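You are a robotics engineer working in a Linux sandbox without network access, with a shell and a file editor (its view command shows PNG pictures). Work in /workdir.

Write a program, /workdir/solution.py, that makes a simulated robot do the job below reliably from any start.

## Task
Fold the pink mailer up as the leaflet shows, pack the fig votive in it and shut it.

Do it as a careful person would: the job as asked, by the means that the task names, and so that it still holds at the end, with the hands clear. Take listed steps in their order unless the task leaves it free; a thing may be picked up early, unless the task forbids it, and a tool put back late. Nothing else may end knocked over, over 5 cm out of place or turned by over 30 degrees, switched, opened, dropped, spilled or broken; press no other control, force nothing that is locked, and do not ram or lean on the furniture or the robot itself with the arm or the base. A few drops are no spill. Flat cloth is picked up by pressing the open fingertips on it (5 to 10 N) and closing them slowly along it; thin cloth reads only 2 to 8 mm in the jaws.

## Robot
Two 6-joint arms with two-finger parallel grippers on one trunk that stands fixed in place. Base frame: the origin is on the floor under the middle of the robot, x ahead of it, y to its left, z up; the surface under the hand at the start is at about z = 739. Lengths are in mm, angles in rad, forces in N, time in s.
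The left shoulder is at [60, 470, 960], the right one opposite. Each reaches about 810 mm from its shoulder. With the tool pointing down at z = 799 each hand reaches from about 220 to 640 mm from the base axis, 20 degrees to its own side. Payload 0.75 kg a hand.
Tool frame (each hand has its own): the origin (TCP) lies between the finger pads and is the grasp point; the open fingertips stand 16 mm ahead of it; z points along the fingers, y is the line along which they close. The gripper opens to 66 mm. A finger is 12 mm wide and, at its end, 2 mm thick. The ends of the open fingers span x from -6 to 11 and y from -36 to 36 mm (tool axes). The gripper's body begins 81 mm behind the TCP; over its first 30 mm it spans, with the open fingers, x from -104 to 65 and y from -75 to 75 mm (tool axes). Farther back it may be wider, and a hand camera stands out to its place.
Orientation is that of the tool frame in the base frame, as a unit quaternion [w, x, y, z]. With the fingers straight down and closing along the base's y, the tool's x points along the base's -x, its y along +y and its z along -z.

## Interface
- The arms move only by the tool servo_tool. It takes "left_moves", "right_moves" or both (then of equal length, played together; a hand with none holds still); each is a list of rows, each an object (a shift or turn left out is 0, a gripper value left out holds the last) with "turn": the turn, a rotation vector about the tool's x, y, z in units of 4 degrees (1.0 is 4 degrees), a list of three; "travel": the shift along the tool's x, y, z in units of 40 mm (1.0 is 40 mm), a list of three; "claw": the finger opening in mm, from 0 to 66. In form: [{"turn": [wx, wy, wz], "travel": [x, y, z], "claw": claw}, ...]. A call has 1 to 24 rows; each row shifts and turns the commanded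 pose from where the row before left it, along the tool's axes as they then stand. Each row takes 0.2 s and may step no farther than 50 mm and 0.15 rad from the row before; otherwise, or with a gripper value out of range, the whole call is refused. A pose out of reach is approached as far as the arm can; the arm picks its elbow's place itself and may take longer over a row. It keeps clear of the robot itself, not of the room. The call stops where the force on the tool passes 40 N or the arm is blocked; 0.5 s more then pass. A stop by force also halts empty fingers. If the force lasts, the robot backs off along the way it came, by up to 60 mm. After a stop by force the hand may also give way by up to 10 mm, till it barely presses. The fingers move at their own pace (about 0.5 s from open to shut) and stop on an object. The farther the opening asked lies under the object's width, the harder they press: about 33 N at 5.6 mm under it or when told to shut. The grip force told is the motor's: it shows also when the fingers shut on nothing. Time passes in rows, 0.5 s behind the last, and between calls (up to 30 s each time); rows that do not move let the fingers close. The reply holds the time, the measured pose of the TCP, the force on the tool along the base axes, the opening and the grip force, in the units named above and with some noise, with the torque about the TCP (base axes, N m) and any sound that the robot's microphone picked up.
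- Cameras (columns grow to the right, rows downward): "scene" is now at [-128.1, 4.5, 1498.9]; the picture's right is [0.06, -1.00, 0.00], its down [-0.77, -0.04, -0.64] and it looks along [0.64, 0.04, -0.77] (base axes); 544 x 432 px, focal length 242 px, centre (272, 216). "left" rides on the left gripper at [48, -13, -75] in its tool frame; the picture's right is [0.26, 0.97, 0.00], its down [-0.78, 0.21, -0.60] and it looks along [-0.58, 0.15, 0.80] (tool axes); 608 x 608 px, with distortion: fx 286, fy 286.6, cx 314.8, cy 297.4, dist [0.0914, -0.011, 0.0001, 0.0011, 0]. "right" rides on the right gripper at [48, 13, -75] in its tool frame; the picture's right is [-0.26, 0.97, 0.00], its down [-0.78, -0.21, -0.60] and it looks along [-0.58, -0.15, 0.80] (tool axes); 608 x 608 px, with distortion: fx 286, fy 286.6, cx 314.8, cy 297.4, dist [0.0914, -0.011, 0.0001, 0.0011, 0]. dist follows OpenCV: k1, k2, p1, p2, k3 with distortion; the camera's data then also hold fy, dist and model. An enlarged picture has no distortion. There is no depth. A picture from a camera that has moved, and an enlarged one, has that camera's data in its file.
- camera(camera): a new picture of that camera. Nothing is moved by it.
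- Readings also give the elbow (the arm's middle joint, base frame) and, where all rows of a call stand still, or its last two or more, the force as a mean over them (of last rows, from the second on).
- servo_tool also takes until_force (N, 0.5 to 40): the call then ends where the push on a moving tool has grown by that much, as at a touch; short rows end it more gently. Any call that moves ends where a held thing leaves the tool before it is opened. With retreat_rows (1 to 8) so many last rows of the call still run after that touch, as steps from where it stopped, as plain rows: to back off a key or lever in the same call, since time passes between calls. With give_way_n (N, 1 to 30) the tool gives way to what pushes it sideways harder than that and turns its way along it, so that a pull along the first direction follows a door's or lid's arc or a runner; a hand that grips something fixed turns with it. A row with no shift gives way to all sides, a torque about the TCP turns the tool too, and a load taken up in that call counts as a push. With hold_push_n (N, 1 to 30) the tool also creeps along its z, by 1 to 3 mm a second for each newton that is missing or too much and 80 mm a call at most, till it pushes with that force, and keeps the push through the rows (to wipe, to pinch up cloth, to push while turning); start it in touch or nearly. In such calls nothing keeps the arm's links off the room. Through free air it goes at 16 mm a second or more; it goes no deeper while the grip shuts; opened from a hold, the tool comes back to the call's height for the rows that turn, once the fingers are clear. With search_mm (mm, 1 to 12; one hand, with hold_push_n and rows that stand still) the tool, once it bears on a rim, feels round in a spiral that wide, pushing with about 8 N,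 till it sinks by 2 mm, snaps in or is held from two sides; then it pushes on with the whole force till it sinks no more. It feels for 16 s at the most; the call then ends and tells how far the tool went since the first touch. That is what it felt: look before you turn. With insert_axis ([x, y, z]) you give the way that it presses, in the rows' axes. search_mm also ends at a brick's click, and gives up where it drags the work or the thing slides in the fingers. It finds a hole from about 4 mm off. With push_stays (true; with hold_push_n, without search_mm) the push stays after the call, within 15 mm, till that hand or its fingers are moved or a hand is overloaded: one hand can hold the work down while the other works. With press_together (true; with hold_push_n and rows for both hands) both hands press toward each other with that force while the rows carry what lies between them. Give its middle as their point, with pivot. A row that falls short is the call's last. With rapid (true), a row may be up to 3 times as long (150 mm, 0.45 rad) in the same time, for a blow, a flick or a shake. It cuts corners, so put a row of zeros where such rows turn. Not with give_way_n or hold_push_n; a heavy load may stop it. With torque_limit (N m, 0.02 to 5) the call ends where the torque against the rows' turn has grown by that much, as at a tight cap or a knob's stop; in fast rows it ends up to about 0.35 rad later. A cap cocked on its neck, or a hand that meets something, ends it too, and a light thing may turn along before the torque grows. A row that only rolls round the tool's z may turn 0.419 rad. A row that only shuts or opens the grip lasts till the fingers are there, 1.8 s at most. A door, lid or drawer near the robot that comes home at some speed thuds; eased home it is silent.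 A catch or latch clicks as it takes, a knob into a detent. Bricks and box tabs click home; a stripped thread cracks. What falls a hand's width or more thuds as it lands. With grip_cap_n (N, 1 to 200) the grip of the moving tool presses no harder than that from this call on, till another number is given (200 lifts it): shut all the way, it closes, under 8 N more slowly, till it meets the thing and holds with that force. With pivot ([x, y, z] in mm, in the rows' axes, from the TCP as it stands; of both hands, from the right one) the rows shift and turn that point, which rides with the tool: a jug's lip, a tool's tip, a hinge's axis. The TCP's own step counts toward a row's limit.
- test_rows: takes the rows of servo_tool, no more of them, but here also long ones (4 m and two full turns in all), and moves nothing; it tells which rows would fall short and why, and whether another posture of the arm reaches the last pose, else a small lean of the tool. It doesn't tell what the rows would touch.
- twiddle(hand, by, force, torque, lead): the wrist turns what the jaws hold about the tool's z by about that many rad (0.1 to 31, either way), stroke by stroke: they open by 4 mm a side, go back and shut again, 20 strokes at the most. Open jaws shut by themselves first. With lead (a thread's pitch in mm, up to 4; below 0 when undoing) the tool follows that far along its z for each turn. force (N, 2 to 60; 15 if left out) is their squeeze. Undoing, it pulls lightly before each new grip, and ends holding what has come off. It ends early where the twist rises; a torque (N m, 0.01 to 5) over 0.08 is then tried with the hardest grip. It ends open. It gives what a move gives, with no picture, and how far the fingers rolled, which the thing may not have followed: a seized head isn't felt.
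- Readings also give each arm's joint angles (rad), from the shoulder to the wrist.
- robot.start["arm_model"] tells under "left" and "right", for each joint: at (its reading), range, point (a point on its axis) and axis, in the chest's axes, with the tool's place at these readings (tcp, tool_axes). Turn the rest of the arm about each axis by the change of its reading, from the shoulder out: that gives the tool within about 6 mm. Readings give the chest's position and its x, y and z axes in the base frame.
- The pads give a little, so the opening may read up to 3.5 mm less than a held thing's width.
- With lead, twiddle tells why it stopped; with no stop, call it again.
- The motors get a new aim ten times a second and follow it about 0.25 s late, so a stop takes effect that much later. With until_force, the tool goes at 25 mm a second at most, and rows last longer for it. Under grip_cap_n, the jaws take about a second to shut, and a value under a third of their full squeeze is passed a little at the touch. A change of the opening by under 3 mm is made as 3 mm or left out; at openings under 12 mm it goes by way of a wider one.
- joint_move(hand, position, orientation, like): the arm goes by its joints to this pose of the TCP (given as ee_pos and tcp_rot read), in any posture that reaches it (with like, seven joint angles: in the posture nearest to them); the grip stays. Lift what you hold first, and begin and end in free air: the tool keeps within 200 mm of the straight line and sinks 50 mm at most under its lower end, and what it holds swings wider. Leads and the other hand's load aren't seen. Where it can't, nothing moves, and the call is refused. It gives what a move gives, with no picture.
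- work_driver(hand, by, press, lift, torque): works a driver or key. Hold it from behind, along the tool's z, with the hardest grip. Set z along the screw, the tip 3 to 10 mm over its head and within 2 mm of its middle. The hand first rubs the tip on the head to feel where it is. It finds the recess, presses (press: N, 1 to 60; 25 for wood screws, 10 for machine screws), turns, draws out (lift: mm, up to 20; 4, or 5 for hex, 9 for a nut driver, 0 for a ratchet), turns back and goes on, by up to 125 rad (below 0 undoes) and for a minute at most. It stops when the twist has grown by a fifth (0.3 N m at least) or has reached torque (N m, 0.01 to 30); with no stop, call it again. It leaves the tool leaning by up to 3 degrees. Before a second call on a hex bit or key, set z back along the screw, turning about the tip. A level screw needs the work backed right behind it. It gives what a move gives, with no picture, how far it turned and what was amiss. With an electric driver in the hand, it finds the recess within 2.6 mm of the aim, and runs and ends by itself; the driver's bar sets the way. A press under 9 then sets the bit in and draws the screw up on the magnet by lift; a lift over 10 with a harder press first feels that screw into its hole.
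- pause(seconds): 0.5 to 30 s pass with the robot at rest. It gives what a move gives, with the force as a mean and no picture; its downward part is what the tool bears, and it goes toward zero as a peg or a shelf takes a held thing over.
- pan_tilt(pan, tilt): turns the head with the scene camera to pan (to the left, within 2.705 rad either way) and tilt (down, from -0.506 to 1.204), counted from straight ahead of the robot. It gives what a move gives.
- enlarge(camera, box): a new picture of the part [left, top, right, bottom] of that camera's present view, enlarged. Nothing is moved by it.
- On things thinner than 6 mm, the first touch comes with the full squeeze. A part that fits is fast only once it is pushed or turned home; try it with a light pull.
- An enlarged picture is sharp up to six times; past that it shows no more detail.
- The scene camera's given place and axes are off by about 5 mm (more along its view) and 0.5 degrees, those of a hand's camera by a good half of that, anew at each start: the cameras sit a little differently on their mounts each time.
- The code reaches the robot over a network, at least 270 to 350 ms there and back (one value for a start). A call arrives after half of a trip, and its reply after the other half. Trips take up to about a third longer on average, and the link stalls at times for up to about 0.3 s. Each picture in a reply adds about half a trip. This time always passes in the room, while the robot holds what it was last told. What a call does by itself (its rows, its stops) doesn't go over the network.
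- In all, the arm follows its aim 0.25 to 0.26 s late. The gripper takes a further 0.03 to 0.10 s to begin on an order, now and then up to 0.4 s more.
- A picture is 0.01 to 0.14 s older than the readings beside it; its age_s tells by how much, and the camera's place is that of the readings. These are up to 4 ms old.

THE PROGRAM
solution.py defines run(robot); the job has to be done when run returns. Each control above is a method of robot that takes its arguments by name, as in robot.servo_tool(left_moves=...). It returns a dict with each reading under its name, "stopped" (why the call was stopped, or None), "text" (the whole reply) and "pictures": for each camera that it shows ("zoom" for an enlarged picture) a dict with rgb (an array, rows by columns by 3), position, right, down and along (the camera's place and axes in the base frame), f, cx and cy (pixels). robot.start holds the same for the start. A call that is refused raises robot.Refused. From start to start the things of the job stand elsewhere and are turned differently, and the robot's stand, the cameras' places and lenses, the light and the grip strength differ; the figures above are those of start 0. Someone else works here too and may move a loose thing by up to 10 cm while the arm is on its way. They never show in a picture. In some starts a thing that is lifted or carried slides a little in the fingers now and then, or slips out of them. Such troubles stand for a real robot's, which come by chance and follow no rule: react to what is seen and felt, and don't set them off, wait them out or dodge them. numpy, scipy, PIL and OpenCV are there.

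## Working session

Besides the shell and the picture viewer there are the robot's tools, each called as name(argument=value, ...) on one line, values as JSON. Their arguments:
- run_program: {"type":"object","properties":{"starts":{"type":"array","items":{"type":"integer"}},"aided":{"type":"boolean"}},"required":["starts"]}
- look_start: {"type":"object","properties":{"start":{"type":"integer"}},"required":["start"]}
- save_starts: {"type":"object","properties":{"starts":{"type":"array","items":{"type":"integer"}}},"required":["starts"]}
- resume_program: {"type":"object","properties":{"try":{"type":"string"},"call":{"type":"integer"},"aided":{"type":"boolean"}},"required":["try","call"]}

Start 0 reads:
t: 0.0
left_ee_pos: [376.4, 181.9, 1008.0]
left_tcp_rot: [-0.004, 0.0, 1.0, 0.004]
left_wrist_force: [-0.2, -0.2, -0.1]
left_torque: [0.0, 0.0, -0.01]
left_finger_gap: 66.0
left_grasp_force: 0.1
left_joint angles: [0.738, 0.25, 0.0, 1.417, 0.002, 1.487, 0.737]
left_elbow: [157.0, 381.0, 1236.0]
right_ee_pos: [333.0, -120.1, 1026.4]
right_tcp_rot: [-0.003, -0.001, 1.0, -0.006]
right_wrist_force: [-0.5, -0.2, -0.7]
right_torque: [-0.04, 0.05, -0.02]
right_finger_gap: 66.0
right_grasp_force: 0.1
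right_joint angles: [0.909, 0.304, 0.0, 1.276, -0.002, 1.576, 0.906]
right_elbow: [150.0, -353.9, 1229.0]
chest position: [0.2, 0.2, 960.0]
chest axes: [[1.0, 0.0002, 0.0], [-0.0002, 1.0, 0.0], [0.0, 0.0, 1.0]]
head pan, tilt: [0.058, 0.878]
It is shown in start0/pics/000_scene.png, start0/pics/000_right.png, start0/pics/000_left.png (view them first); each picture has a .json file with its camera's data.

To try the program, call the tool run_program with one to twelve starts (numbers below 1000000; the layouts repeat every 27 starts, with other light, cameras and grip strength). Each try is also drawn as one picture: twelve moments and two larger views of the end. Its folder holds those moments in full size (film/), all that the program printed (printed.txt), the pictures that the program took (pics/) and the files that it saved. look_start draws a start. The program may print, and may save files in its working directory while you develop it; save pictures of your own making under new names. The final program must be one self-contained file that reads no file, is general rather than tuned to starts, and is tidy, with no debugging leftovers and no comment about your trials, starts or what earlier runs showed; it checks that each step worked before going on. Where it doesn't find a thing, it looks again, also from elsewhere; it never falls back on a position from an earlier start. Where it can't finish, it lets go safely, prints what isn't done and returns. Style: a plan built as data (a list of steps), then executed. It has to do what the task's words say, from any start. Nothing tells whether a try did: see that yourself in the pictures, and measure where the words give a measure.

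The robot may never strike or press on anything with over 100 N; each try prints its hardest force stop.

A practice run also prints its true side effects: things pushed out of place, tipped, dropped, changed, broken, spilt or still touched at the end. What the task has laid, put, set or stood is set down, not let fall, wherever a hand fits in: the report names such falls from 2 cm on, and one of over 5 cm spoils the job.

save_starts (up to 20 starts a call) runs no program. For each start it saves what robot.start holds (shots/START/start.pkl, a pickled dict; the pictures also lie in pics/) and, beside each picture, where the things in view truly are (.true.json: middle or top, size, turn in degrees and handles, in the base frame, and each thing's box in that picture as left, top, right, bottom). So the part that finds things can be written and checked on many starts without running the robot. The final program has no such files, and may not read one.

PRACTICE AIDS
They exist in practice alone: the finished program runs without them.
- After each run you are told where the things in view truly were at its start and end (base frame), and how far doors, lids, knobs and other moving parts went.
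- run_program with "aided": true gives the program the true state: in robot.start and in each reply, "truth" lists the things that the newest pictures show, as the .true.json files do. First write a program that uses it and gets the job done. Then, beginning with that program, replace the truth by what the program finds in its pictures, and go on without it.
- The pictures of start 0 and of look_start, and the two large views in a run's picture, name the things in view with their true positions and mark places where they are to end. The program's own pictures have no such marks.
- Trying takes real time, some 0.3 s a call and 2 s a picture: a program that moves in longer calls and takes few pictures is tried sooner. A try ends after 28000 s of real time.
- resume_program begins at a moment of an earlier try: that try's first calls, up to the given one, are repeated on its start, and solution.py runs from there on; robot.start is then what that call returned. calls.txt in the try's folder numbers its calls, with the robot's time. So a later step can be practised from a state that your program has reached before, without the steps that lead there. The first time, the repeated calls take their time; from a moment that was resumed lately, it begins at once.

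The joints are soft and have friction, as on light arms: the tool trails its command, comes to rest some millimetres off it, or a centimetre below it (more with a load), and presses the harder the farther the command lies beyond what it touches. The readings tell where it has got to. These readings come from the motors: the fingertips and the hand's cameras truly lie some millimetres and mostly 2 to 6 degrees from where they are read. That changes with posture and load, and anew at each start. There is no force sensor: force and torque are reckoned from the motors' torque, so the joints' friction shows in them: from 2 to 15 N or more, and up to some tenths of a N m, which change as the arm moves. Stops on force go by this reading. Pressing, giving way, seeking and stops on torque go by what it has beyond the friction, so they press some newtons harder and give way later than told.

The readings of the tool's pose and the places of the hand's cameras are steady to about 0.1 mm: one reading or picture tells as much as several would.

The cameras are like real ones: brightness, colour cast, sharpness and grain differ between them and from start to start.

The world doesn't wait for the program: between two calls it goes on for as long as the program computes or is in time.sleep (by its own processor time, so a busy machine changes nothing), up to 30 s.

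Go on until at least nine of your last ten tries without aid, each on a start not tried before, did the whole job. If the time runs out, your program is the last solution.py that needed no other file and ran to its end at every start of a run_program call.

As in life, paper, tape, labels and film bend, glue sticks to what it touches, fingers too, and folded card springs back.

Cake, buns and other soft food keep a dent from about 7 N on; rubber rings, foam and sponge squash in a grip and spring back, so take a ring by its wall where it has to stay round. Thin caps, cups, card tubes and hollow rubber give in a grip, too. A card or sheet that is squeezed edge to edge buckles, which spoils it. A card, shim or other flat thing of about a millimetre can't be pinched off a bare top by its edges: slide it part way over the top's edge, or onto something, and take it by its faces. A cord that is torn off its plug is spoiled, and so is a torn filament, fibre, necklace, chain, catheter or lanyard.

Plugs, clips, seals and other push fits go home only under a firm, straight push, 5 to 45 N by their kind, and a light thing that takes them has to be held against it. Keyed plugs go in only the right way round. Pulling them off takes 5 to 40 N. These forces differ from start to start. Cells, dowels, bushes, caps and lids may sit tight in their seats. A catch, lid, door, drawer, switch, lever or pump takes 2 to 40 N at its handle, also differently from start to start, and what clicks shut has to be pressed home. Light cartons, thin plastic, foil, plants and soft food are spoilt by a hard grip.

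```bash
cd /workdir; ls -laR . | head -50; cat start0/pics/*.json; nproc; free -g; python3 -V
```

```text
.:
total 16
drwxr-xr-x  4 agent agent 4096 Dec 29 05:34 .
drwxr-xr-x 22 root  root  4096 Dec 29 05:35 ..
drwxr-xr-x  2 agent agent 4096 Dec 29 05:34 pics
drwxr-xr-x  3 agent agent 4096 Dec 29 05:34 start0

./pics:
total 8
drwxr-xr-x 2 agent agent 4096 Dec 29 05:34 .
drwxr-xr-x 4 agent agent 4096 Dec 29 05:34 ..

./start0:
total 12
drwxr-xr-x 3 agent agent 4096 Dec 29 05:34 .
drwxr-xr-x 4 agent agent 4096 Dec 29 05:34 ..
drwxr-xr-x 2 agent agent 4096 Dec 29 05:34 pics

./start0/pics:
total 1284
drwxr-xr-x 2 agent agent   4096 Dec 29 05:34 .
drwxr-xr-x 3 agent agent   4096 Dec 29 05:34 ..
-rw-r--r-- 1 agent agent    272 Jan  1  1970 000_left.json
-rw-r--r-- 1 agent agent 472688 Jan  1  1970 000_left.png
-rw-r--r-- 1 agent agent    273 Jan  1  1970 000_right.json
-rw-r--r-- 1 agent agent 506867 Jan  1  1970 000_right.png
-rw-r--r-- 1 agent agent    195 Jan  1  1970 000_scene.json
-rw-r--r-- 1 agent agent 309488 Jan  1  1970 000_scene.png
{"position": [329.7, 168.8, 1082.8], "right": [-0.2563, 0.9666, 0.007], "down": [0.7806, 0.2028, 0.5912], "along": [0.5701, 0.1569, -0.8065], "f": 286.0, "cx": 314.8, "cy": 297.4, "fy": 286.6, "dist": [0.0914, -0.011, 0.0001, 0.0011, 0], "model": "radial", "age_s": 0.128}{"position": [285.4, -107.1, 1100.3], "right": [0.2538, 0.9672, -0.0145], "down": [0.78, -0.1957, 0.5945], "along": [0.5721, -0.1622, -0.804], "f": 286.0, "cx": 314.8, "cy": 297.4, "fy": 286.6, "dist": [0.0914, -0.011, 0.0001, 0.0011, 0], "model": "radial", "age_s": 0.132}{"position": [-128.1, 4.5, 1498.9], "right": [0.0574, -0.9984, 0.0], "down": [-0.7686, -0.0442, -0.6382], "along": [0.6371, 0.0366, -0.7699], "f": 242.5, "cx": 272.0, "cy": 216.0, "age_s": 0.123}2
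               total        used        free      shared  buff/cache   available
Mem:               3           0           3           0           0           3
Swap:              0           0           0
Python 3.13.15
```

View /workdir/start0/pics/000_scene.png

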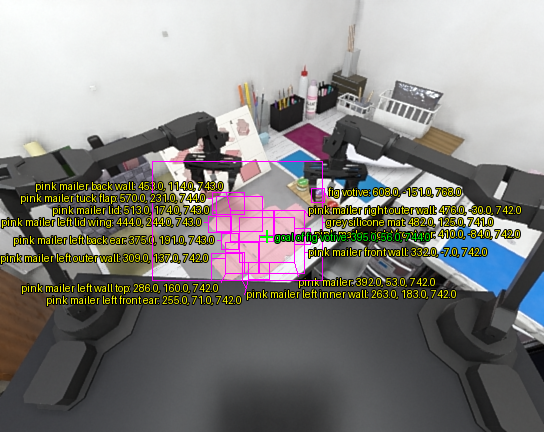

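View /workdir/start0/pics/000_right.png

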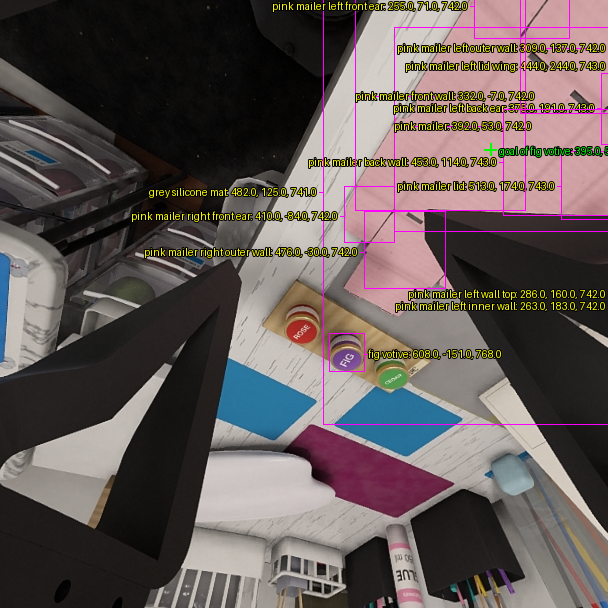

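View /workdir/start0/pics/000_left.png

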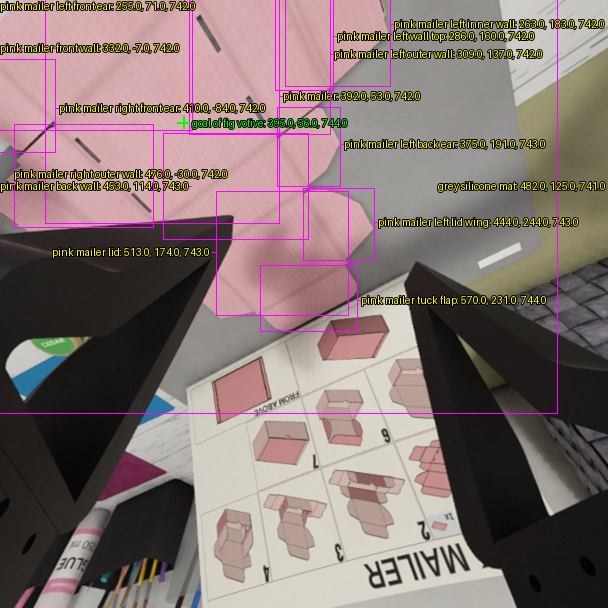

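save_starts(starts=[0,1,2,3,4,5,6,7,8,9,10,11,12,13,14,15,16,17,18,19])

```text
shots/0: start.pkl, pics/000_scene.true.json, pics/000_right.true.json, pics/000_left.true.json
shots/1: start.pkl, pics/000_scene.true.json, pics/000_right.true.json, pics/000_left.true.json
shots/2: start.pkl, pics/000_scene.true.json, pics/000_right.true.json, pics/000_left.true.json
shots/3: start.pkl, pics/000_scene.true.json, pics/000_right.true.json, pics/000_left.true.json
shots/4: start.pkl, pics/000_scene.true.json, pics/000_right.true.json, pics/000_left.true.json
shots/5: start.pkl, pics/000_scene.true.json, pics/000_right.true.json, pics/000_left.true.json
shots/6: start.pkl, pics/000_scene.true.json, pics/000_right.true.json, pics/000_left.true.json
shots/7: start.pkl, pics/000_scene.true.json, pics/000_right.true.json, pics/000_left.true.json
shots/8: start.pkl, pics/000_scene.true.json, pics/000_right.true.json, pics/000_left.true.json
shots/9: start.pkl, pics/000_scene.true.json, pics/000_right.true.json, pics/000_left.true.json
shots/10: start.pkl, pics/000_scene.true.json, pics/000_right.true.json, pics/000_left.true.json
shots/11: start.pkl, pics/000_scene.true.json, pics/000_right.true.json, pics/000_left.true.json
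shots/12: start.pkl, pics/000_scene.true.json, pics/000_right.true.json, pics/000_left.true.json
shots/13: start.pkl, pics/000_scene.true.json, pics/000_right.true.json, pics/000_left.true.json
shots/14: start.pkl, pics/000_scene.true.json, pics/000_right.true.json, pics/000_left.true.json
shots/15: start.pkl, pics/000_scene.true.json, pics/000_right.true.json, pics/000_left.true.json
shots/16: start.pkl, pics/000_scene.true.json, pics/000_right.true.json, pics/000_left.true.json
shots/17: start.pkl, pics/000_scene.true.json, pics/000_right.true.json, pics/000_left.true.json
shots/18: start.pkl, pics/000_scene.true.json, pics/000_right.true.json, pics/000_left.true.json
shots/19: start.pkl, pics/000_scene.true.json, pics/000_right.true.json, pics/000_left.true.json
```

look_start(start=1)

```text
t: 0.0
left_ee_pos: [313.0, 166.7, 1076.4]
left_tcp_rot: [-0.003, 0.001, 1.0, 0.004]
left_wrist_force: [-0.3, -0.3, -0.4]
left_torque: [0.02, 0.04, 0.03]
left_finger_gap: 65.9
left_grasp_force: 0.2
left_joint angles: [0.876, 0.133, 0.0, 1.351, 0.0, 1.67, 0.874]
left_elbow: [122.9, 393.9, 1249.9]
right_ee_pos: [362.4, -669.8, 999.2]
right_tcp_rot: [-0.017, 0.0, 1.0, 0.011]
right_wrist_force: [0.4, 0.4, -0.3]
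right_torque: [-0.02, -0.03, 0.01]
right_finger_gap: 65.9
right_grasp_force: 0.0
right_joint angles: [-0.583, 0.054, 0.0, 1.709, -0.002, 1.415, -0.583]
right_elbow: [123.0, -512.0, 1256.1]
chest position: [-0.0, 0.0, 960.0]
chest axes: [[1.0, 0.0, 0.0], [0.0, 1.0, 0.0], [0.0, 0.0, 1.0]]
head pan, tilt: [0.408, 0.894]
pictures: runs/002_start1/pics/000_scene.png, runs/002_start1/pics/000_right.png, runs/002_start1/pics/000_left.png
```

```bash
cd /workdir; ls shots/0 shots/0/pics; python3 -c "
import json,pickle
for c in ['scene']:
    d=json.load(open(f'shots/0/pics/000_{c}.true.json'))
    print(type(d))
    for t in (d if isinstance(d,list) else d.items()): print(t)
s=pickle.load(open('shots/0/start.pkl','rb'))
for k,v in s.items():
    if k=='pictures': print({c:{kk:(vv.shape if hasattr(vv,'shape') else vv) for kk,vv in p.items()} for c,p in v.items()})
    else: print(k,':',v)
"; pip list 2>/dev/null
```

```text
shots/0:
pics
start.pkl

shots/0/pics:
000_left.json
000_left.png
000_left.true.json
000_right.json
000_right.png
000_right.true.json
000_scene.json
000_scene.png
000_scene.true.json
<class 'dict'>
('time_s', 0.0)
('things', [{'name': 'pink mailer', 'centre': [392.0, 53.0, 742.0], 'size': [176.0, 113.0, 3.0], 'yaw': -45.0, 'tilt': 0, 'foot_top_z': [741.0, 744.0], 'box': [239, 217, 294, 262]}, {'name': 'fig votive', 'centre': [608.0, -151.0, 768.0], 'size': [52.0, 52.0, 35.0], 'yaw': 139.0, 'tilt': 0, 'foot_top_z': [750.0, 785.0], 'box': [311, 188, 324, 202]}, {'name': 'pink mailer inside', 'top': [395.0, 56.0, 744.0], 'size': [132.0, 86.0], 'yaw': -45.0}, {'name': 'pink mailer left back ear', 'centre': [375.0, 191.0, 743.0], 'handles': [[358.0, 202.0, 743.0]], 'moves': 'turns', 'axis': [0.71, 0.71, 0.01], 'pivot': [394.0, 174.0, 743.0], 'now': -0.0, 'shut_open':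 [90.0, 0.0], 'box': [221, 233, 238, 249]}, {'name': 'pink mailer left lid wing', 'centre': [444.0, 244.0, 743.0], 'handles': [[438.0, 267.0, 743.0]], 'moves': 'turns', 'axis': [0.71, 0.71, 0.01], 'pivot': [457.0, 227.0, 743.0], 'now': 0.0, 'shut_open': [90.0, 0.0], 'box': [208, 216, 231, 232]}, {'name': 'pink mailer left outer wall', 'centre': [309.0, 137.0, 742.0], 'moves': 'turns', 'axis': [0.71, 0.71, 0.0], 'pivot': [330.0, 116.0, 742.0], 'now': -0.0, 'shut_open': [90.0, 0.0], 'box': [225, 242, 258, 273]}, {'name': 'pink mailer left wall top', 'centre': [286.0, 160.0, 742.0], 'moves': 'turns', 'axis': [0.71, 0.71, 0.0], 'pivot': [288.0, 157.0, 742.0], 'now': -0.0, 'shut_open': [90.0, 0.0], 'box': [225, 252, 244, 273]}, {'name': 'pink mailer back wall', 'centre': [453.0, 114.0, 743.0], 'moves': 'turns', 'axis': [0.71, -0.71, 0.0], 'pivot': [432.0, 93.0, 742.0], 'now': 0.2, 'shut_open': [90.0, 0.0], 'box': [230, 210, 273, 241]}, {'name': 'pink mailer left inner wall', 'centre': [263.0, 183.0, 742.0], 'handles': [[248.0, 198.0, 742.0]], 'moves': 'turns', 'axis': [0.71, 0.71, 0.0], 'pivot': [283.0, 162.0, 742.0], 'now': -0.0, 'shut_open': [90.0, 0.0], 'box': [211, 253, 242, 280]}, {'name': 'grey silicone mat', 'centre': [482.0, 125.0, 741.0], 'size': [473.0, 615.0, 1.0], 'yaw': -135.0, 'tilt': 1, 'foot_top_z': [739.0, 742.0], 'box': [152, 161, 321, 280]}, {'name': 'pink mailer lid', 'centre': [513.0, 174.0, 743.0], 'moves': 'turns', 'axis': [0.71, -0.71, 0.0], 'pivot': [474.0, 135.0, 743.0], 'now': 0.1, 'shut_open': [90.0, 0.0], 'box': [216, 196, 262, 231]}, {'name': 'pink mailer right front ear', 'centre': [410.0, -84.0, 742.0], 'handles': [[427.0, -95.0, 742.0]], 'moves': 'turns', 'axis': [-0.71, -0.71, 0.0], 'pivot': [391.0, -68.0, 742.0], 'now': 0.0, 'shut_open': [90.0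, 0.0], 'box': [294, 228, 310, 244]}, {'name': 'pink mailer front wall', 'centre': [332.0, -7.0, 742.0], 'moves': 'turns', 'axis': [-0.71, 0.71, 0.0], 'pivot': [352.0, 13.0, 742.0], 'now': 0.0, 'shut_open': [90.0, 0.0], 'box': [259, 235, 304, 273]}, {'name': 'pink mailer left front ear', 'centre': [255.0, 71.0, 742.0], 'handles': [[244.0, 87.0, 742.0]], 'moves': 'turns', 'axis': [0.71, 0.71, 0.0], 'pivot': [271.0, 52.0, 742.0], 'now': 0.0, 'shut_open': [90.0, 0.0], 'box': [248, 262, 269, 279]}, {'name': 'pink mailer tuck flap', 'centre': [570.0, 231.0, 744.0], 'handles': [[583.0, 244.0, 744.0]], 'moves': 'turns', 'axis': [0.71, -0.71, 0.0], 'pivot': [552.0, 212.0, 744.0], 'now': -0.0, 'shut_open': [90.0, 0.0], 'box': [212, 192, 244, 214]}, {'name': 'pink mailer right outer wall', 'centre': [476.0, -30.0, 742.0], 'moves': 'turns', 'axis': [-0.71, -0.71, 0.0], 'pivot': [455.0, -9.0, 742.0], 'now': -0.0, 'shut_open': [90.0, 0.0], 'box': [274, 210, 304, 234]}])
stopped : None
text : t: 0.0
left_ee_pos: [376.4, 181.9, 1008.0]
left_tcp_rot: [-0.004, 0.0, 1.0, 0.004]
left_wrist_force: [-0.2, -0.2, -0.1]
left_torque: [0.0, 0.0, -0.01]
left_finger_gap: 66.0
left_grasp_force: 0.1
left_joint angles: [0.738, 0.25, 0.0, 1.417, 0.002, 1.487, 0.737]
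left_elbow: [157.0, 381.0, 1236.0]
right_ee_pos: [333.0, -120.1, 1026.4]
right_tcp_rot: [-0.003, -0.001, 1.0, -0.006]
right_wrist_force: [-0.5, -0.2, -0.7]
right_torque: [-0.04, 0.05, -0.02]
right_finger_gap: 66.0
right_grasp_force: 0.1
right_joint angles: [0.909, 0.304, 0.0, 1.276, -0.002, 1.576, 0.906]
right_elbow: [150.0, -353.9, 1229.0]
chest position: [0.2, 0.2, 960.0]
chest axes: [[1.0, 0.0002, 0.0], [-0.0002, 1.0, 0.0], [0.0, 0.0, 1.0]]
head pan, tilt: [0.058, 0.878]
t : 0.0
left_ee_pos : [376.4, 181.9, 1008.0]
left_tcp_rot : [-0.004, 0.0, 1.0, 0.004]
left_wrist_force : [-0.2, -0.2, -0.1]
left_torque : [0.0, 0.0, -0.01]
left_finger_gap : 66.0
left_grasp_force : 0.1
left_joint angles : [0.738, 0.25, 0.0, 1.417, 0.002, 1.487, 0.737]
left_elbow : [157.0, 381.0, 1236.0]
right_ee_pos : [333.0, -120.1, 1026.4]
right_tcp_rot : [-0.003, -0.001, 1.0, -0.006]
right_wrist_force : [-0.5, -0.2, -0.7]
right_torque : [-0.04, 0.05, -0.02]
right_finger_gap : 66.0
right_grasp_force : 0.1
right_joint angles : [0.909, 0.304, 0.0, 1.276, -0.002, 1.576, 0.906]
right_elbow : [150.0, -353.9, 1229.0]
chest position : [0.2, 0.2, 960.0]
chest axes : [[1.0, 0.0002, 0.0], [-0.0002, 1.0, 0.0], [0.0, 0.0, 1.0]]
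head pan, tilt : [0.058, 0.878]
{'scene': {'position': (3,), 'right': (3,), 'down': (3,), 'along': (3,), 'f': 242.5, 'cx': 272.0, 'cy': 216.0, 'age_s': 0.123, 'rgb': (432, 544, 3)}, 'right': {'position': (3,), 'right': (3,), 'down': (3,), 'along': (3,), 'f': 286.0, 'cx': 314.8, 'cy': 297.4, 'fy': 286.6, 'dist': (5,), 'model': 'radial', 'age_s': 0.132, 'rgb': (608, 608, 3)}, 'left': {'position': (3,), 'right': (3,), 'down': (3,), 'along': (3,), 'f': 286.0, 'cx': 314.8, 'cy': 297.4, 'fy': 286.6, 'dist': (5,), 'model': 'radial', 'age_s': 0.128, 'rgb': (608, 608, 3)}}
arm_model : {'left': {'at': [0.73827, 0.24906, 0.0, 1.41651, 0.00087, 1.4872, 0.7367], 'range': [[-3.05433, 3.05433], [-1.81514, 1.22173], [0.0, 0.0], [0.03491, 3.10669], [-3.05433, 3.05433], [-1.8326, 2.19911], [-3.05433, 3.05433]], 'point': [[60.0, 470.0, -48.1], [60.0, 470.0, 0.0], [60.0, 470.0, 0.0], [157.4, 381.4, 276.1], [304.6, 247.4, 257.2], [378.3, 180.4, 247.7], [377.3, 181.1, 143.0]], 'axis': [[0.0, 0.0, -1.0], [0.673, 0.7397, 0.0], [0.0, 0.0, 0.0], [0.673, 0.7397, 0.0], [-0.7363, 0.67, 0.0946], [0.6729, 0.7397, -0.0009], [0.0089, -0.0068, 0.9999]], 'slides': [False, False, False, False, False, False, False], 'tcp': [376.6, 181.8, 48.0], 'tool_axes': [[-1.0, 0.0006, 0.0081], [0.0006, 1.0, 0.0068], [-0.0081, 0.0068, -0.9999]]}, 'right': {'at': [0.90879, 0.30334, 0.0, 1.27584, -0.0014, 1.57586, 0.90635], 'range': [[-3.05433, 3.05433], [-1.81514, 1.22173], [0.0, 0.0], [0.03491, 3.10669], [-3.05433, 3.05433], [-1.8326, 2.19911], [-3.05433, 3.05433]], 'point': [[60.0, -470.0, -48.0], [60.0, -470.0, 0.0], [60.0, -470.0, 0.0], [150.0, -354.5, 268.5], [272.9, -196.8, 266.9], [334.4, -117.9, 266.0], [333.7, -119.1, 161.3]], 'axis': [[0.0, 0.0, 1.0], [-0.7887, 0.6147, 0.0], [0.0, 0.0, 0.0], [-0.7887, 0.6147, 0.0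], [0.6147, 0.7887, -0.0084], [-0.7888, 0.6147, -0.0014], [-0.0071, -0.0114, -0.9999]], 'slides': [False, False, False, False, False, False, False], 'tcp': [333.1, -120.2, 66.3], 'tool_axes': [[-1.0, -0.0016, 0.0064], [-0.0017, 0.9999, -0.0114], [-0.0063, -0.0114, -0.9999]]}}
```

save_starts(starts=[20,21,22,23,24,25,26])

```text
shots/20: start.pkl, pics/000_scene.true.json, pics/000_right.true.json, pics/000_left.true.json
shots/21: start.pkl, pics/000_scene.true.json, pics/000_right.true.json, pics/000_left.true.json
shots/22: start.pkl, pics/000_scene.true.json, pics/000_right.true.json, pics/000_left.true.json
shots/23: start.pkl, pics/000_scene.true.json, pics/000_right.true.json, pics/000_left.true.json
shots/24: start.pkl, pics/000_scene.true.json, pics/000_right.true.json, pics/000_left.true.json
shots/25: start.pkl, pics/000_scene.true.json, pics/000_right.true.json, pics/000_left.true.json
shots/26: start.pkl, pics/000_scene.true.json, pics/000_right.true.json, pics/000_left.true.json
```

```bash
cd /workdir; cat > summ.py <<'E'
import json,pickle,numpy as np
for s in range(27):
    T={}
    for c in ['scene','left','right']:
        d=json.load(open(f'shots/{s}/pics/000_{c}.true.json'))
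        for t in d['things']: T[t['name']]=t
    st=pickle.load(open(f'shots/{s}/start.pkl','rb'))
    m=T.get('pink mailer',{}); v=T.get('fig votive',{}); mat=T.get('grey silicone mat',{}); lid=T.get('pink mailer lid',{})
    print(s,'M',m.get('centre'),m.get('size'),m.get('yaw'),'lid',lid.get('centre'),'V',v.get('centre'),v.get('size'),'mat',mat.get('centre'),mat.get('size'),mat.get('yaw'),'head',st['head pan, tilt'], [n for n in T if 'mailer' not in n and n not in('fig votive','grey silicone mat')])
E
python3 summ.py; python3 -c "
import scipy,cv2,numpy,PIL;print(scipy.__version__,cv2.__version__,numpy.__version__)
import importlib
for m in ['matplotlib','mujoco','sklearn','skimage','torch']:
    try: importlib.import_module(m); print(m,'yes')
    except Exception as e: print(m,'no')
"
python3 - <<'E'
import pickle,numpy as np,cv2
for k in range(3):
    ims=[]
    for s in range(k*9,k*9+9):
        st=pickle.load(open(f'/workdir/shots/{s}/start.pkl','rb'))
        im=st['pictures']['scene']['rgb'].copy()
        cv2.putText(im,str(s),(5,30),0,1,(255,0,0),2)
        ims.append(im)
    g=np.vstack([np.hstack(ims[i*3:i*3+3]) for i in range(3)])
    cv2.imwrite(f'/workdir/pics/grid{k}.png',g[:,:,::-1])
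E
```

```text
0 M [392.0, 53.0, 742.0] [176.0, 113.0, 3.0] -45.0 lid [513.0, 174.0, 743.0] V [608.0, -151.0, 768.0] [52.0, 52.0, 35.0] mat [482.0, 125.0, 741.0] [473.0, 615.0, 1.0] -135.0 head [0.058, 0.878] []
1 M [392.0, 124.0, 742.0] [176.0, 113.0, 3.0] -45.0 lid [513.0, 244.0, 743.0] V [633.0, -73.0, 768.0] [52.0, 52.0, 35.0] mat [482.0, 195.0, 741.0] [473.0, 615.0, 1.0] -135.0 head [0.408, 0.894] []
2 M [322.0, 124.0, 742.0] [176.0, 113.0, 3.0] -45.0 lid [442.0, 244.0, 743.0] V [546.0, -90.0, 768.0] [52.0, 52.0, 35.0] mat [411.0, 195.0, 741.0] [473.0, 615.0, 1.0] -135.0 head [0.007, 1.031] []
3 M [392.0, 124.0, 742.0] [176.0, 113.0, 3.0] -45.0 lid None V [584.0, -134.0, 767.0] [52.0, 52.0, 35.0] mat [482.0, 195.0, 741.0] [473.0, 615.0, 1.0] -135.0 head [0.166, 1.089] ['rose votive']
4 M [392.0, 53.0, 742.0] [176.0, 113.0, 3.0] -45.0 lid None V [611.0, -205.0, 767.0] [52.0, 52.0, 35.0] mat [482.0, 124.0, 741.0] [473.0, 615.0, 1.0] -135.0 head [0.033, 1.082] []
5 M [357.0, 88.0, 742.0] [176.0, 113.0, 3.0] -45.0 lid [478.0, 209.0, 743.0] V [599.0, -143.0, 767.0] [52.0, 52.0, 35.0] mat [446.0, 160.0, 741.0] [473.0, 615.0, 1.0] -135.0 head [0.066, 0.951] []
6 M [322.0, 124.0, 742.0] [176.0, 113.0, 3.0] -45.0 lid [442.0, 244.0, 743.0] V [544.0, -112.0, 767.0] [52.0, 52.0, 35.0] mat [411.0, 195.0, 741.0] [473.0, 615.0, 1.0] -135.0 head [0.377, 1.138] ['stencil wallet', 'olive craft mat']
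7 M [357.0, 159.0, 742.0] [176.0, 113.0, 3.0] -45.0 lid [478.0, 280.0, 743.0] V [577.0, -18.0, 768.0] [52.0, 52.0, 35.0] mat [446.0, 231.0, 741.0] [473.0, 615.0, 1.0] -135.0 head [0.075, 0.77] []
8 M [428.0, 88.0, 742.0] [176.0, 113.0, 3.0] -45.0 lid [548.0, 209.0, 743.0] V [648.0, -89.0, 768.0] [52.0, 52.0, 35.0] mat [517.0, 160.0, 741.0] [473.0, 615.0, 1.0] -135.0 head [0.319, 0.86] []
9 M [357.0, 88.0, 742.0] [176.0, 113.0, 3.0] -45.0 lid [478.0, 209.0, 743.0] V [577.0, -89.0, 768.0] [52.0, 52.0, 35.0] mat [446.0, 160.0, 741.0] [473.0, 615.0, 1.0] -135.0 head [-0.166, 1.018] []
10 M [392.0, 53.0, 742.0] [176.0, 113.0, 3.0] -45.0 lid [513.0, 174.0, 743.0] V [612.0, -125.0, 768.0] [52.0, 52.0, 35.0] mat [482.0, 124.0, 741.0] [473.0, 615.0, 1.0] -135.0 head [0.258, 1.119] []
11 M [357.0, 159.0, 742.0] [176.0, 113.0, 3.0] -45.0 lid [478.0, 280.0, 743.0] V [577.0, -18.0, 768.0] [52.0, 52.0, 35.0] mat [446.0, 231.0, 741.0] [473.0, 615.0, 1.0] -135.0 head [0.045, 0.979] []
12 M [428.0, 88.0, 742.0] [176.0, 113.0, 3.0] -45.0 lid [548.0, 209.0, 743.0] V [648.0, -89.0, 768.0] [52.0, 52.0, 35.0] mat [517.0, 160.0, 741.0] [473.0, 615.0, 1.0] -135.0 head [0.183, 0.841] []
13 M [357.0, 88.0, 742.0] [176.0, 113.0, 3.0] -45.0 lid None V [577.0, -89.0, 768.0] [52.0, 52.0, 35.0] mat [446.0, 160.0, 741.0] [473.0, 615.0, 1.0] -135.0 head [-0.195, 1.042] ['cedar votive']
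14 M [392.0, 53.0, 742.0] [176.0, 113.0, 3.0] -45.0 lid None V [612.0, -124.0, 768.0] [52.0, 52.0, 35.0] mat [482.0, 125.0, 741.0] [473.0, 615.0, 1.0] -135.0 head [0.15, 0.934] ['cedar votive']
15 M [428.0, 88.0, 742.0] [176.0, 113.0, 3.0] -45.0 lid None V [648.0, -89.0, 768.0] [52.0, 52.0, 35.0] mat None None None head [-0.246, 0.909] ['cedar votive', 'votive board']
16 M [357.0, 88.0, 742.0] [176.0, 113.0, 3.0] -45.0 lid None V [577.0, -89.0, 768.0] [52.0, 52.0, 35.0] mat [446.0, 160.0, 741.0] [473.0, 615.0, 1.0] -135.0 head [0.291, 0.888] ['cedar votive']
17 M [392.0, 53.0, 742.0] [176.0, 113.0, 3.0] -45.0 lid [513.0, 174.0, 743.0] V [612.0, -125.0, 768.0] [52.0, 52.0, 35.0] mat [482.0, 124.0, 741.0] [473.0, 615.0, 1.0] -135.0 head [0.075, 0.958] []
18 M [392.0, 53.0, 742.0] [176.0, 113.0, 3.0] -45.0 lid [513.0, 174.0, 743.0] V [612.0, -125.0, 768.0] [52.0, 52.0, 35.0] mat [482.0, 124.0, 741.0] [473.0, 615.0, 1.0] -135.0 head [0.262, 1.035] []
19 M [392.0, 53.0, 742.0] [176.0, 113.0, 3.0] -45.0 lid None V [612.0, -124.0, 768.0] [52.0, 52.0, 35.0] mat None None None head [-0.03, 0.81] ['cedar votive']
20 M [392.0, 53.0, 742.0] [176.0, 113.0, 3.0] -45.0 lid [513.0, 174.0, 743.0] V [612.0, -125.0, 768.0] [52.0, 52.0, 35.0] mat [482.0, 124.0, 741.0] [473.0, 615.0, 1.0] -135.0 head [0.15, 0.998] ['cedar votive']
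21 M [392.0, 53.0, 742.0] [176.0, 113.0, 3.0] -45.0 lid [513.0, 174.0, 743.0] V [612.0, -125.0, 768.0] [52.0, 52.0, 35.0] mat [482.0, 124.0, 741.0] [473.0, 615.0, 1.0] -135.0 head [-0.133, 0.752] []
22 M [392.0, 53.0, 742.0] [176.0, 113.0, 3.0] -45.0 lid [513.0, 174.0, 743.0] V [612.0, -124.0, 768.0] [52.0, 52.0, 35.0] mat [482.0, 125.0, 741.0] [473.0, 615.0, 1.0] -135.0 head [-0.192, 0.97] []
23 M [392.0, 53.0, 742.0] [176.0, 113.0, 3.0] -45.0 lid [513.0, 174.0, 743.0] V [612.0, -125.0, 768.0] [52.0, 52.0, 35.0] mat [482.0, 124.0, 741.0] [473.0, 615.0, 1.0] -135.0 head [0.093, 0.927] []
24 M [392.0, 53.0, 742.0] [176.0, 113.0, 3.0] -45.0 lid [513.0, 174.0, 743.0] V [612.0, -125.0, 768.0] [52.0, 52.0, 35.0] mat [482.0, 124.0, 741.0] [473.0, 615.0, 1.0] -135.0 head [-0.049, 0.951] []
25 M [392.0, 53.0, 742.0] [176.0, 113.0, 3.0] -45.0 lid [513.0, 174.0, 743.0] V [612.0, -124.0, 768.0] [52.0, 52.0, 35.0] mat [482.0, 125.0, 741.0] [473.0, 615.0, 1.0] -135.0 head [-0.099, 1.007] []
26 M [392.0, 53.0, 742.0] [176.0, 113.0, 3.0] -45.0 lid [513.0, 174.0, 743.0] V [612.0, -125.0, 768.0] [52.0, 52.0, 35.0] mat [482.0, 124.0, 741.0] [473.0, 615.0, 1.0] -135.0 head [-0.232, 0.763] []
1.16.1 4.12.0 2.3.5
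matplotlib no
mujoco yes
sklearn no
skimage no
torch no
```

View /workdir/pics/grid0.png

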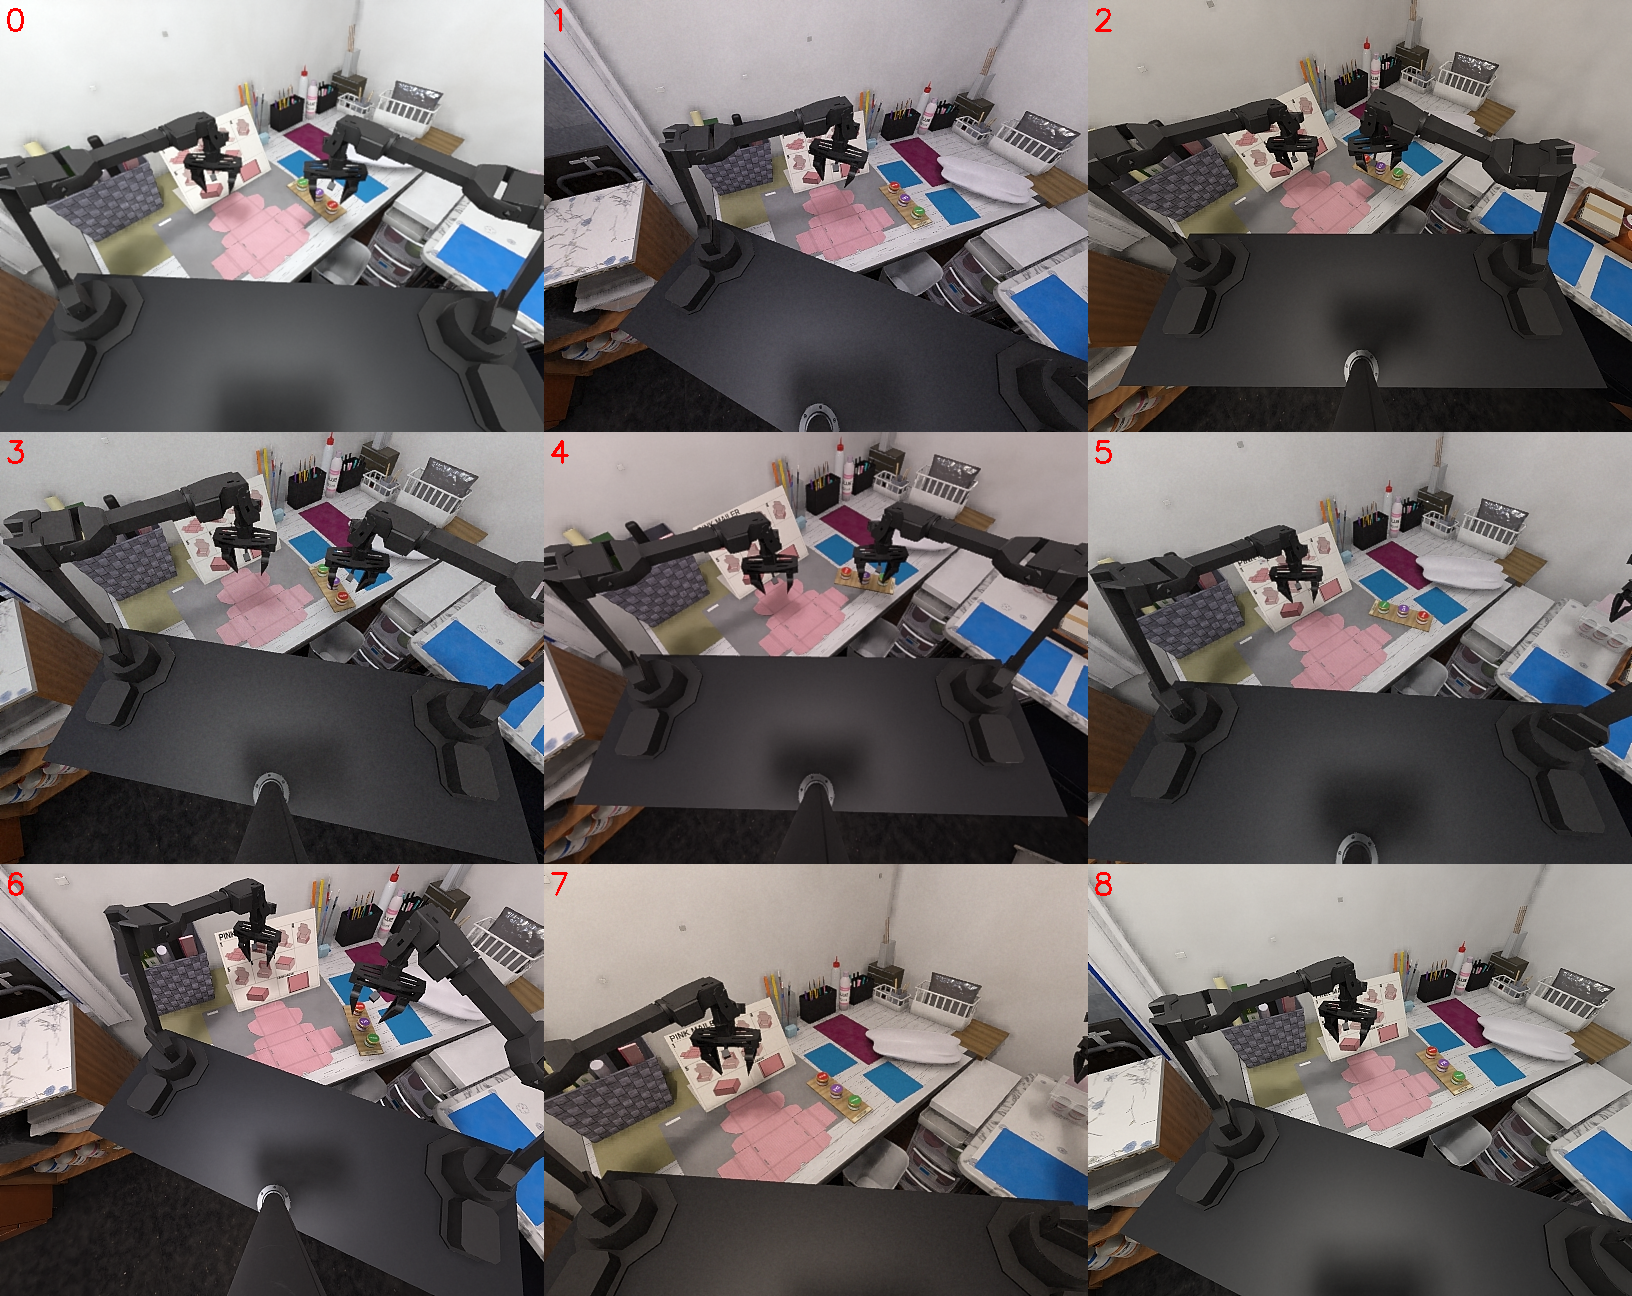

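```bash
cd /workdir; cat > solution.py <<'E'
import numpy as np, cv2, json
from scipy.spatial.transform import Rotation as Rot
def q2R(q): return Rot.from_quat([q[1],q[2],q[3],q[0]]).as_matrix()
def R2q(R):
    x,y,z,w=Rot.from_matrix(R).as_quat(); return [w,x,y,z]
def rows_to(p0,R0,p1,R1,claw=None,step=30,astep=0.1):
    rv=Rot.from_matrix(R0.T@R1).as_rotvec()
    n=int(max(1,np.ceil(np.linalg.norm(p1-p0)/step),np.ceil(np.linalg.norm(rv)/astep)))
    rows=[];R=R0
    for i in range(n):
        r={'travel':(R.T@(p1-p0)/n/40).tolist(),'turn':(rv/n/np.radians(4)).tolist()}
        if claw is not None: r['claw']=claw
        rows.append(r); R=R@Rot.from_rotvec(rv/n).as_matrix()
    return rows
def run(robot):
    s=robot.start
    print(s.keys())
    print(json.dumps(s.get('truth'))[:6000])
    p=np.array(s['left_ee_pos']);R=q2R(s['left_tcp_rot'])
    r=robot.servo_tool(left_moves=rows_to(p,R,np.array([300,560,1050.]),R))
    print(r['text']); print(r['pictures'].keys())
    r=robot.pan_tilt(pan=0.5,tilt=0.7); print(r['text'])
    r=robot.camera(camera='scene'); print(r['text'])
    c=r['pictures']['scene']
    def proj(P):
        d=np.array(P)-c['position']; z=d@c['along']
        return c['cx']+c['f']*(d@c['right'])/z, c['cy']+c['f']*(d@c['down'])/z
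    u,v=proj([670,400,880]); print(u,v)
    r=robot.enlarge(camera='scene',box=[int(u-65),int(v-55),int(u+65),int(v+55)]); print(r['text'], {k:(v.shape if hasattr(v,'shape') and v.size>5 else v) for k,v in r['pictures']['zoom'].items()})
    u,v=proj([440,100,742]); print(u,v)
    r=robot.enlarge(camera='scene',box=[int(u-80),int(v-64),int(u+80),int(v+64)])
    # hand camera at leaflet
    p=np.array(r['left_ee_pos']) if 'left_ee_pos' in r else None
    print(r.keys())
    Rz=Rot.from_euler('z',45,degrees=True).as_matrix()
    R1=Rz@np.diag([-1,1,-1.])@Rot.from_euler('y',-25,degrees=True).as_matrix()
    r=robot.joint_move(hand='left',position=[480,230,960],orientation=R2q(R1)); print(r['text'])
    r=robot.camera(camera='left')
    r=robot.enlarge(camera='left',box=[100,50,540,490])
    R1=Rz@np.diag([-1,1,-1.])@Rot.from_euler('y',25,degrees=True).as_matrix()
    r=robot.joint_move(hand='left',position=[400,80,980],orientation=R2q(R1)); print(r['text'])
    r=robot.camera(camera='left')
E
```

```text
(no output)
```

run_program(starts=[0], aided=true)

```text
start 0: the program ran to its end; ended at 12 s after 10 calls; force stops 0; side effects: film box was pushed out of place; picture: runs/004_start0/film.png
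truly, at the start (base frame, mm): pink mailer middle [392.0, 53.0, 742.0], turned -45.0 degrees; fig votive middle [608.0, -151.0, 768.0], turned 139.0 degrees; pink mailer inside top [395.0, 56.0, 744.0], turned -45.0 degrees; pink mailer left back ear middle [375.0, 191.0, 743.0], turned to -0.0 degrees (shut 90.0, open 0.0); pink mailer left lid wing middle [444.0, 244.0, 743.0], turned to 0.0 degrees (shut 90.0, open 0.0); pink mailer left outer wall middle [309.0, 137.0, 742.0], turned to -0.0 degrees (shut 90.0, open 0.0); pink mailer left wall top middle [286.0, 160.0, 742.0], turned to -0.0 degrees (shut 90.0, open 0.0); pink mailer back wall middle [453.0, 114.0, 743.0], turned to 0.2 degrees (shut 90.0, open 0.0); pink mailer left inner wall middle [263.0, 183.0, 742.0], turned to -0.0 degrees (shut 90.0, open 0.0); grey silicone mat middle [482.0, 125.0, 741.0], turned -135.0 degrees; pink mailer lid middle [513.0, 174.0, 743.0], turned to 0.1 degrees (shut 90.0, open 0.0); pink mailer right front ear middle [410.0, -84.0, 742.0], turned to 0.0 degrees (shut 90.0, open 0.0); pink mailer front wall middle [332.0, -7.0, 742.0], turned to 0.0 degrees (shut 90.0, open 0.0); pink mailer left front ear middle [255.0, 71.0, 742.0], turned to 0.0 degrees (shut 90.0, open 0.0); pink mailer tuck flap middle [570.0, 231.0, 744.0], turned to -0.0 degrees (shut 90.0, open 0.0); pink mailer right outer wall middle [476.0, -30.0, 742.0], turned to -0.0 degrees (shut 90.0, open 0.0)
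truly, at the end (base frame, mm): pink mailer middle [392.0, 53.0, 742.0], turned -45.0 degrees; fig votive middle [608.0, -151.0, 768.0], turned 139.0 degrees; pink mailer inside top [395.0, 56.0, 744.0], turned -45.0 degrees; pink mailer back wall middle [453.0, 114.0, 743.0], turned to 0.2 degrees (shut 90.0, open 0.0); grey silicone mat middle [482.0, 125.0, 741.0], turned -135.0 degrees; pink mailer left outer wall middle [309.0, 137.0, 742.0], turned to -0.0 degrees (shut 90.0, open 0.0); pink mailer left back ear middle [375.0, 191.0, 743.0], turned to -0.0 degrees (shut 90.0, open 0.0); pink mailer front wall middle [332.0, -7.0, 742.0], turned to 0.0 degrees (shut 90.0, open 0.0); pink mailer left wall top middle [286.0, 160.0, 742.0], turned to -0.0 degrees (shut 90.0, open 0.0); pink mailer right back ear middle [530.0, 35.0, 743.0], turned to -0.0 degrees (shut 90.0, open 0.0); pink mailer lid middle [513.0, 174.0, 743.0], turned to 0.1 degrees (shut 90.0, open 0.0); pink mailer right outer wall middle [476.0, -30.0, 742.0], turned to -0.0 degrees (shut 90.0, open 0.0); pink mailer left front ear middle [255.0, 71.0, 742.0], turned to 0.0 degrees (shut 90.0, open 0.0); pink mailer left lid wing middle [444.0, 244.0, 743.0], turned to 0.0 degrees (shut 90.0, open 0.0); pink mailer left inner wall middle [263.0, 183.0, 742.0], turned to -0.0 degrees (shut 90.0, open 0.0); pink mailer right wall top middle [499.0, -54.0, 742.0], turned to -0.0 degrees (shut 90.0, open 0.0)
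truly, parts that move: pink mailer left back ear turns from 90 (shut) to 0 (open) degrees: -0 at the start, -0 to -0 on the way, -0 at the end; pink mailer left lid wing turns from 90 (shut) to 0 (open) degrees: 0 at the start, 0 to 0 on the way, 0 at the end; pink mailer left outer wall turns from 90 (shut) to 0 (open) degrees: -0 at the start, -0 to -0 on the way, -0 at the end; pink mailer left wall top turns from 90 (shut) to 0 (open) degrees: -0 at the start, -0 to -0 on the way, -0 at the end; pink mailer back wall turns from 90 (shut) to 0 (open) degrees: 0.2 at the start, 0.2 to 0.2 on the way, 0.2 at the end; pink mailer left inner wall turns from 90 (shut) to 0 (open) degrees: -0 at the start, -0 to -0 on the way, -0 at the end; pink mailer lid turns from 90 (shut) to 0 (open) degrees: 0.1 at the start, 0.1 to 0.1 on the way, 0.1 at the end; pink mailer right front ear turns from 90 (shut) to 0 (open) degrees: 0 at the start, 0 to 0 on the way, 0 at the end
_grasp_force: 0.1
left_joint angles: [-0.367, -0.325, 0.0, 1.953, 0.01, 1.531, -0.368]
left_elbow: [23.0, 456.0, 1263.1]
right_ee_pos: [332.9, -120.2, 1026.0]
right_tcp_rot: [-0.002, -0.001, 1.0, -0.006]
right_wrist_force: [2.1, 2.9, 1.3]
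right_torque: [-0.1, 0.12, 0.0]
right_finger_gap: 66.0
right_grasp_force: 0.2
right_joint angles: [0.909, 0.304, 0.0, 1.278, -0.002, 1.574, 0.906]
right_elbow: [150.0, -354.9, 1229.1]
chest position: [0.2, 0.2, 960.0]
chest axes: [[1.0, 0.0, 0.0], [0.0, 1.0, 0.0], [0.0, 0.0, 1.0]]
head pan, tilt: [0.499, 0.702]
taken
287.5310749632219 198.22492082119086
3.93 times; it has an f, cx and cy of its own {'position': array([-130. ,   42. , 1513.8]), 'right': array([ 0.479 , -0.8778,  0.    ]), 'down': array([-0.566 , -0.3089, -0.7644]), 'along': array([ 0.671 ,  0.3661, -0.6448]), 'f': 952.4, 'cx': 213.1, 'cy': 286.7, 'age_s': 0.106, 'rgb': (432, 544, 3)}
331.75802310560687 283.10547680570494
dict_keys(['stopped', 'text', '3.38 times; it has an f, cx and cy of its own', 'truth', 'pictures'])
t: 8.7
left_ee_pos: [477.0, 233.3, 954.0]
left_tcp_rot: [0.19, -0.372, 0.904, 0.091]
left_wrist_force: [-6.2, 4.7, 0.0]
left_torque: [0.11, 0.16, 0.1]
left_finger_gap: 66.0
left_grasp_force: 0.2
left_joint angles: [0.688, 0.422, 0.0, 1.395, -0.436, 1.326, 1.576]
left_elbow: [197.0, 357.1, 1209.3]
right_ee_pos: [332.8, -120.4, 1025.8]
right_tcp_rot: [-0.002, -0.001, 1.0, -0.006]
right_wrist_force: [1.9, 2.5, 1.6]
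right_torque: [-0.04, 0.1, -0.01]
right_finger_gap: 66.0
right_grasp_force: 0.0
right_joint angles: [0.909, 0.302, 0.0, 1.279, -0.002, 1.574, 0.906]
right_elbow: [150.0, -354.9, 1229.1]
chest position: [0.2, 0.2, 960.0]
chest axes: [[1.0, 0.0, 0.0], [0.0, 1.0, 0.0], [0.0, 0.0, 1.0]]
head pan, tilt: [0.499, 0.7]
t: 11.6
left_ee_pos: [400.6, 82.4, 973.4]
left_tcp_rot: [-0.198, -0.379, 0.901, -0.075]
left_wrist_force: [-9.1, 7.5, -1.7]
left_torque: [-0.06, -0.19, 0.06]
left_finger_gap: 66.0
left_grasp_force: 0.1
left_joint angles: [0.689, 0.606, 0.0, 1.025, 0.422, 1.566, 1.471]
left_elbow: [228.9, 330.0, 1173.2]
right_ee_pos: [332.7, -120.4, 1025.7]
right_tcp_rot: [-0.002, -0.001, 1.0, -0.006]
right_wrist_force: [1.3, 0.8, 0.5]
right_torque: [-0.06, 0.07, 0.01]
right_finger_gap: 66.0
right_grasp_force: 0.0
right_joint angles: [0.909, 0.302, 0.0, 1.279, -0.002, 1.573, 0.906]
right_elbow: [150.0, -354.9, 1229.1]
chest position: [0.2, 0.2, 960.0]
chest axes: [[1.0, 0.0, 0.0], [0.0, 1.0, 0.0], [0.0, 0.0, 1.0]]
head pan, tilt: [0.499, 0.7]
```

```bash
cd /workdir; ls -R runs/004_start0; cat runs/004_start0/calls.txt; head -c 1200 runs/004_start0/printed.txt; echo; grep -n "t: 3" -A8 runs/004_start0/printed.txt | head -20
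```

```text
runs/004_start0:
calls.txt
film
film.png
pics
printed.txt
solution.py

runs/004_start0/film:
00_0s.png
01_0s.png
02_5s.png
03_5s.png
04_5s.png
05_5s.png
06_12s.png
07_12s.png
08_12s.png
09_12s.png
10_12s.png
11_12s.png

runs/004_start0/pics:
000_left.json
000_left.png
000_right.json
000_right.png
000_scene.json
000_scene.png
003_scene.json
003_scene.png
004_zoom.json
004_zoom.png
005_zoom.json
005_zoom.png
007_left.json
007_left.png
008_zoom.json
008_zoom.png
011_left.json
011_left.png
1 3.3 s servo_tool
2 4.9 s pan_tilt
3 5.2 s camera
4 5.6 s enlarge
5 6.1 s enlarge
6 8.7 s joint_move
7 9.0 s camera
8 9.4 s enlarge
9 11.6 s joint_move
10 11.9 s camera
dict_keys(['stopped', 'text', 't', 'left_ee_pos', 'left_tcp_rot', 'left_wrist_force', 'left_torque', 'left_finger_gap', 'left_grasp_force', 'left_joint angles', 'left_elbow', 'right_ee_pos', 'right_tcp_rot', 'right_wrist_force', 'right_torque', 'right_finger_gap', 'right_grasp_force', 'right_joint angles', 'right_elbow', 'chest position', 'chest axes', 'head pan, tilt', 'truth', 'pictures', 'arm_model'])
[{"name": "pink mailer", "centre": [392.0, 53.0, 742.0], "size": [176.0, 113.0, 3.0], "yaw": -45.0, "tilt": 0, "foot_top_z": [741.0, 744.0]}, {"name": "fig votive", "centre": [608.0, -151.0, 768.0], "size": [52.0, 52.0, 35.0], "yaw": 139.0, "tilt": 0, "foot_top_z": [750.0, 785.0]}, {"name": "pink mailer inside", "top": [395.0, 56.0, 744.0], "size": [132.0, 86.0], "yaw": -45.0}, {"name": "pink mailer left back ear", "centre": [375.0, 191.0, 743.0], "handles": [[358.0, 202.0, 743.0]], "moves": "turns", "axis": [0.71, 0.71, 0.01], "pivot": [394.0, 174.0, 743.0], "now": -0.0, "shut_open": [90.0, 0.0]}, {"name": "pink mailer left lid wing", "centre": [444.0, 244.0, 743.0], "handles": [[438.0, 267.0, 743.0]], "moves":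 "turns", "axis": [0.71, 0.71, 0.01], "pivot": [457.0, 227.0, 743.0], "
3:t: 3.3
4-left_ee_pos: [300.7, 559.3, 1045.4]
5-left_tcp_rot: [-0.007, 0.001, 1.0, -0.008]
6-left_wrist_force: [-0.9, -0.8, -3.7]
7-left_torque: [0.11, -0.2, 0.01]
8-left_finger_gap: 66.0
9-left_grasp_force: 0.1
10-left_joint angles: [-0.363, -0.325, 0.0, 1.957, 0.01, 1.529, -0.367]
11-left_elbow: [23.0, 456.0, 1263.1]
```

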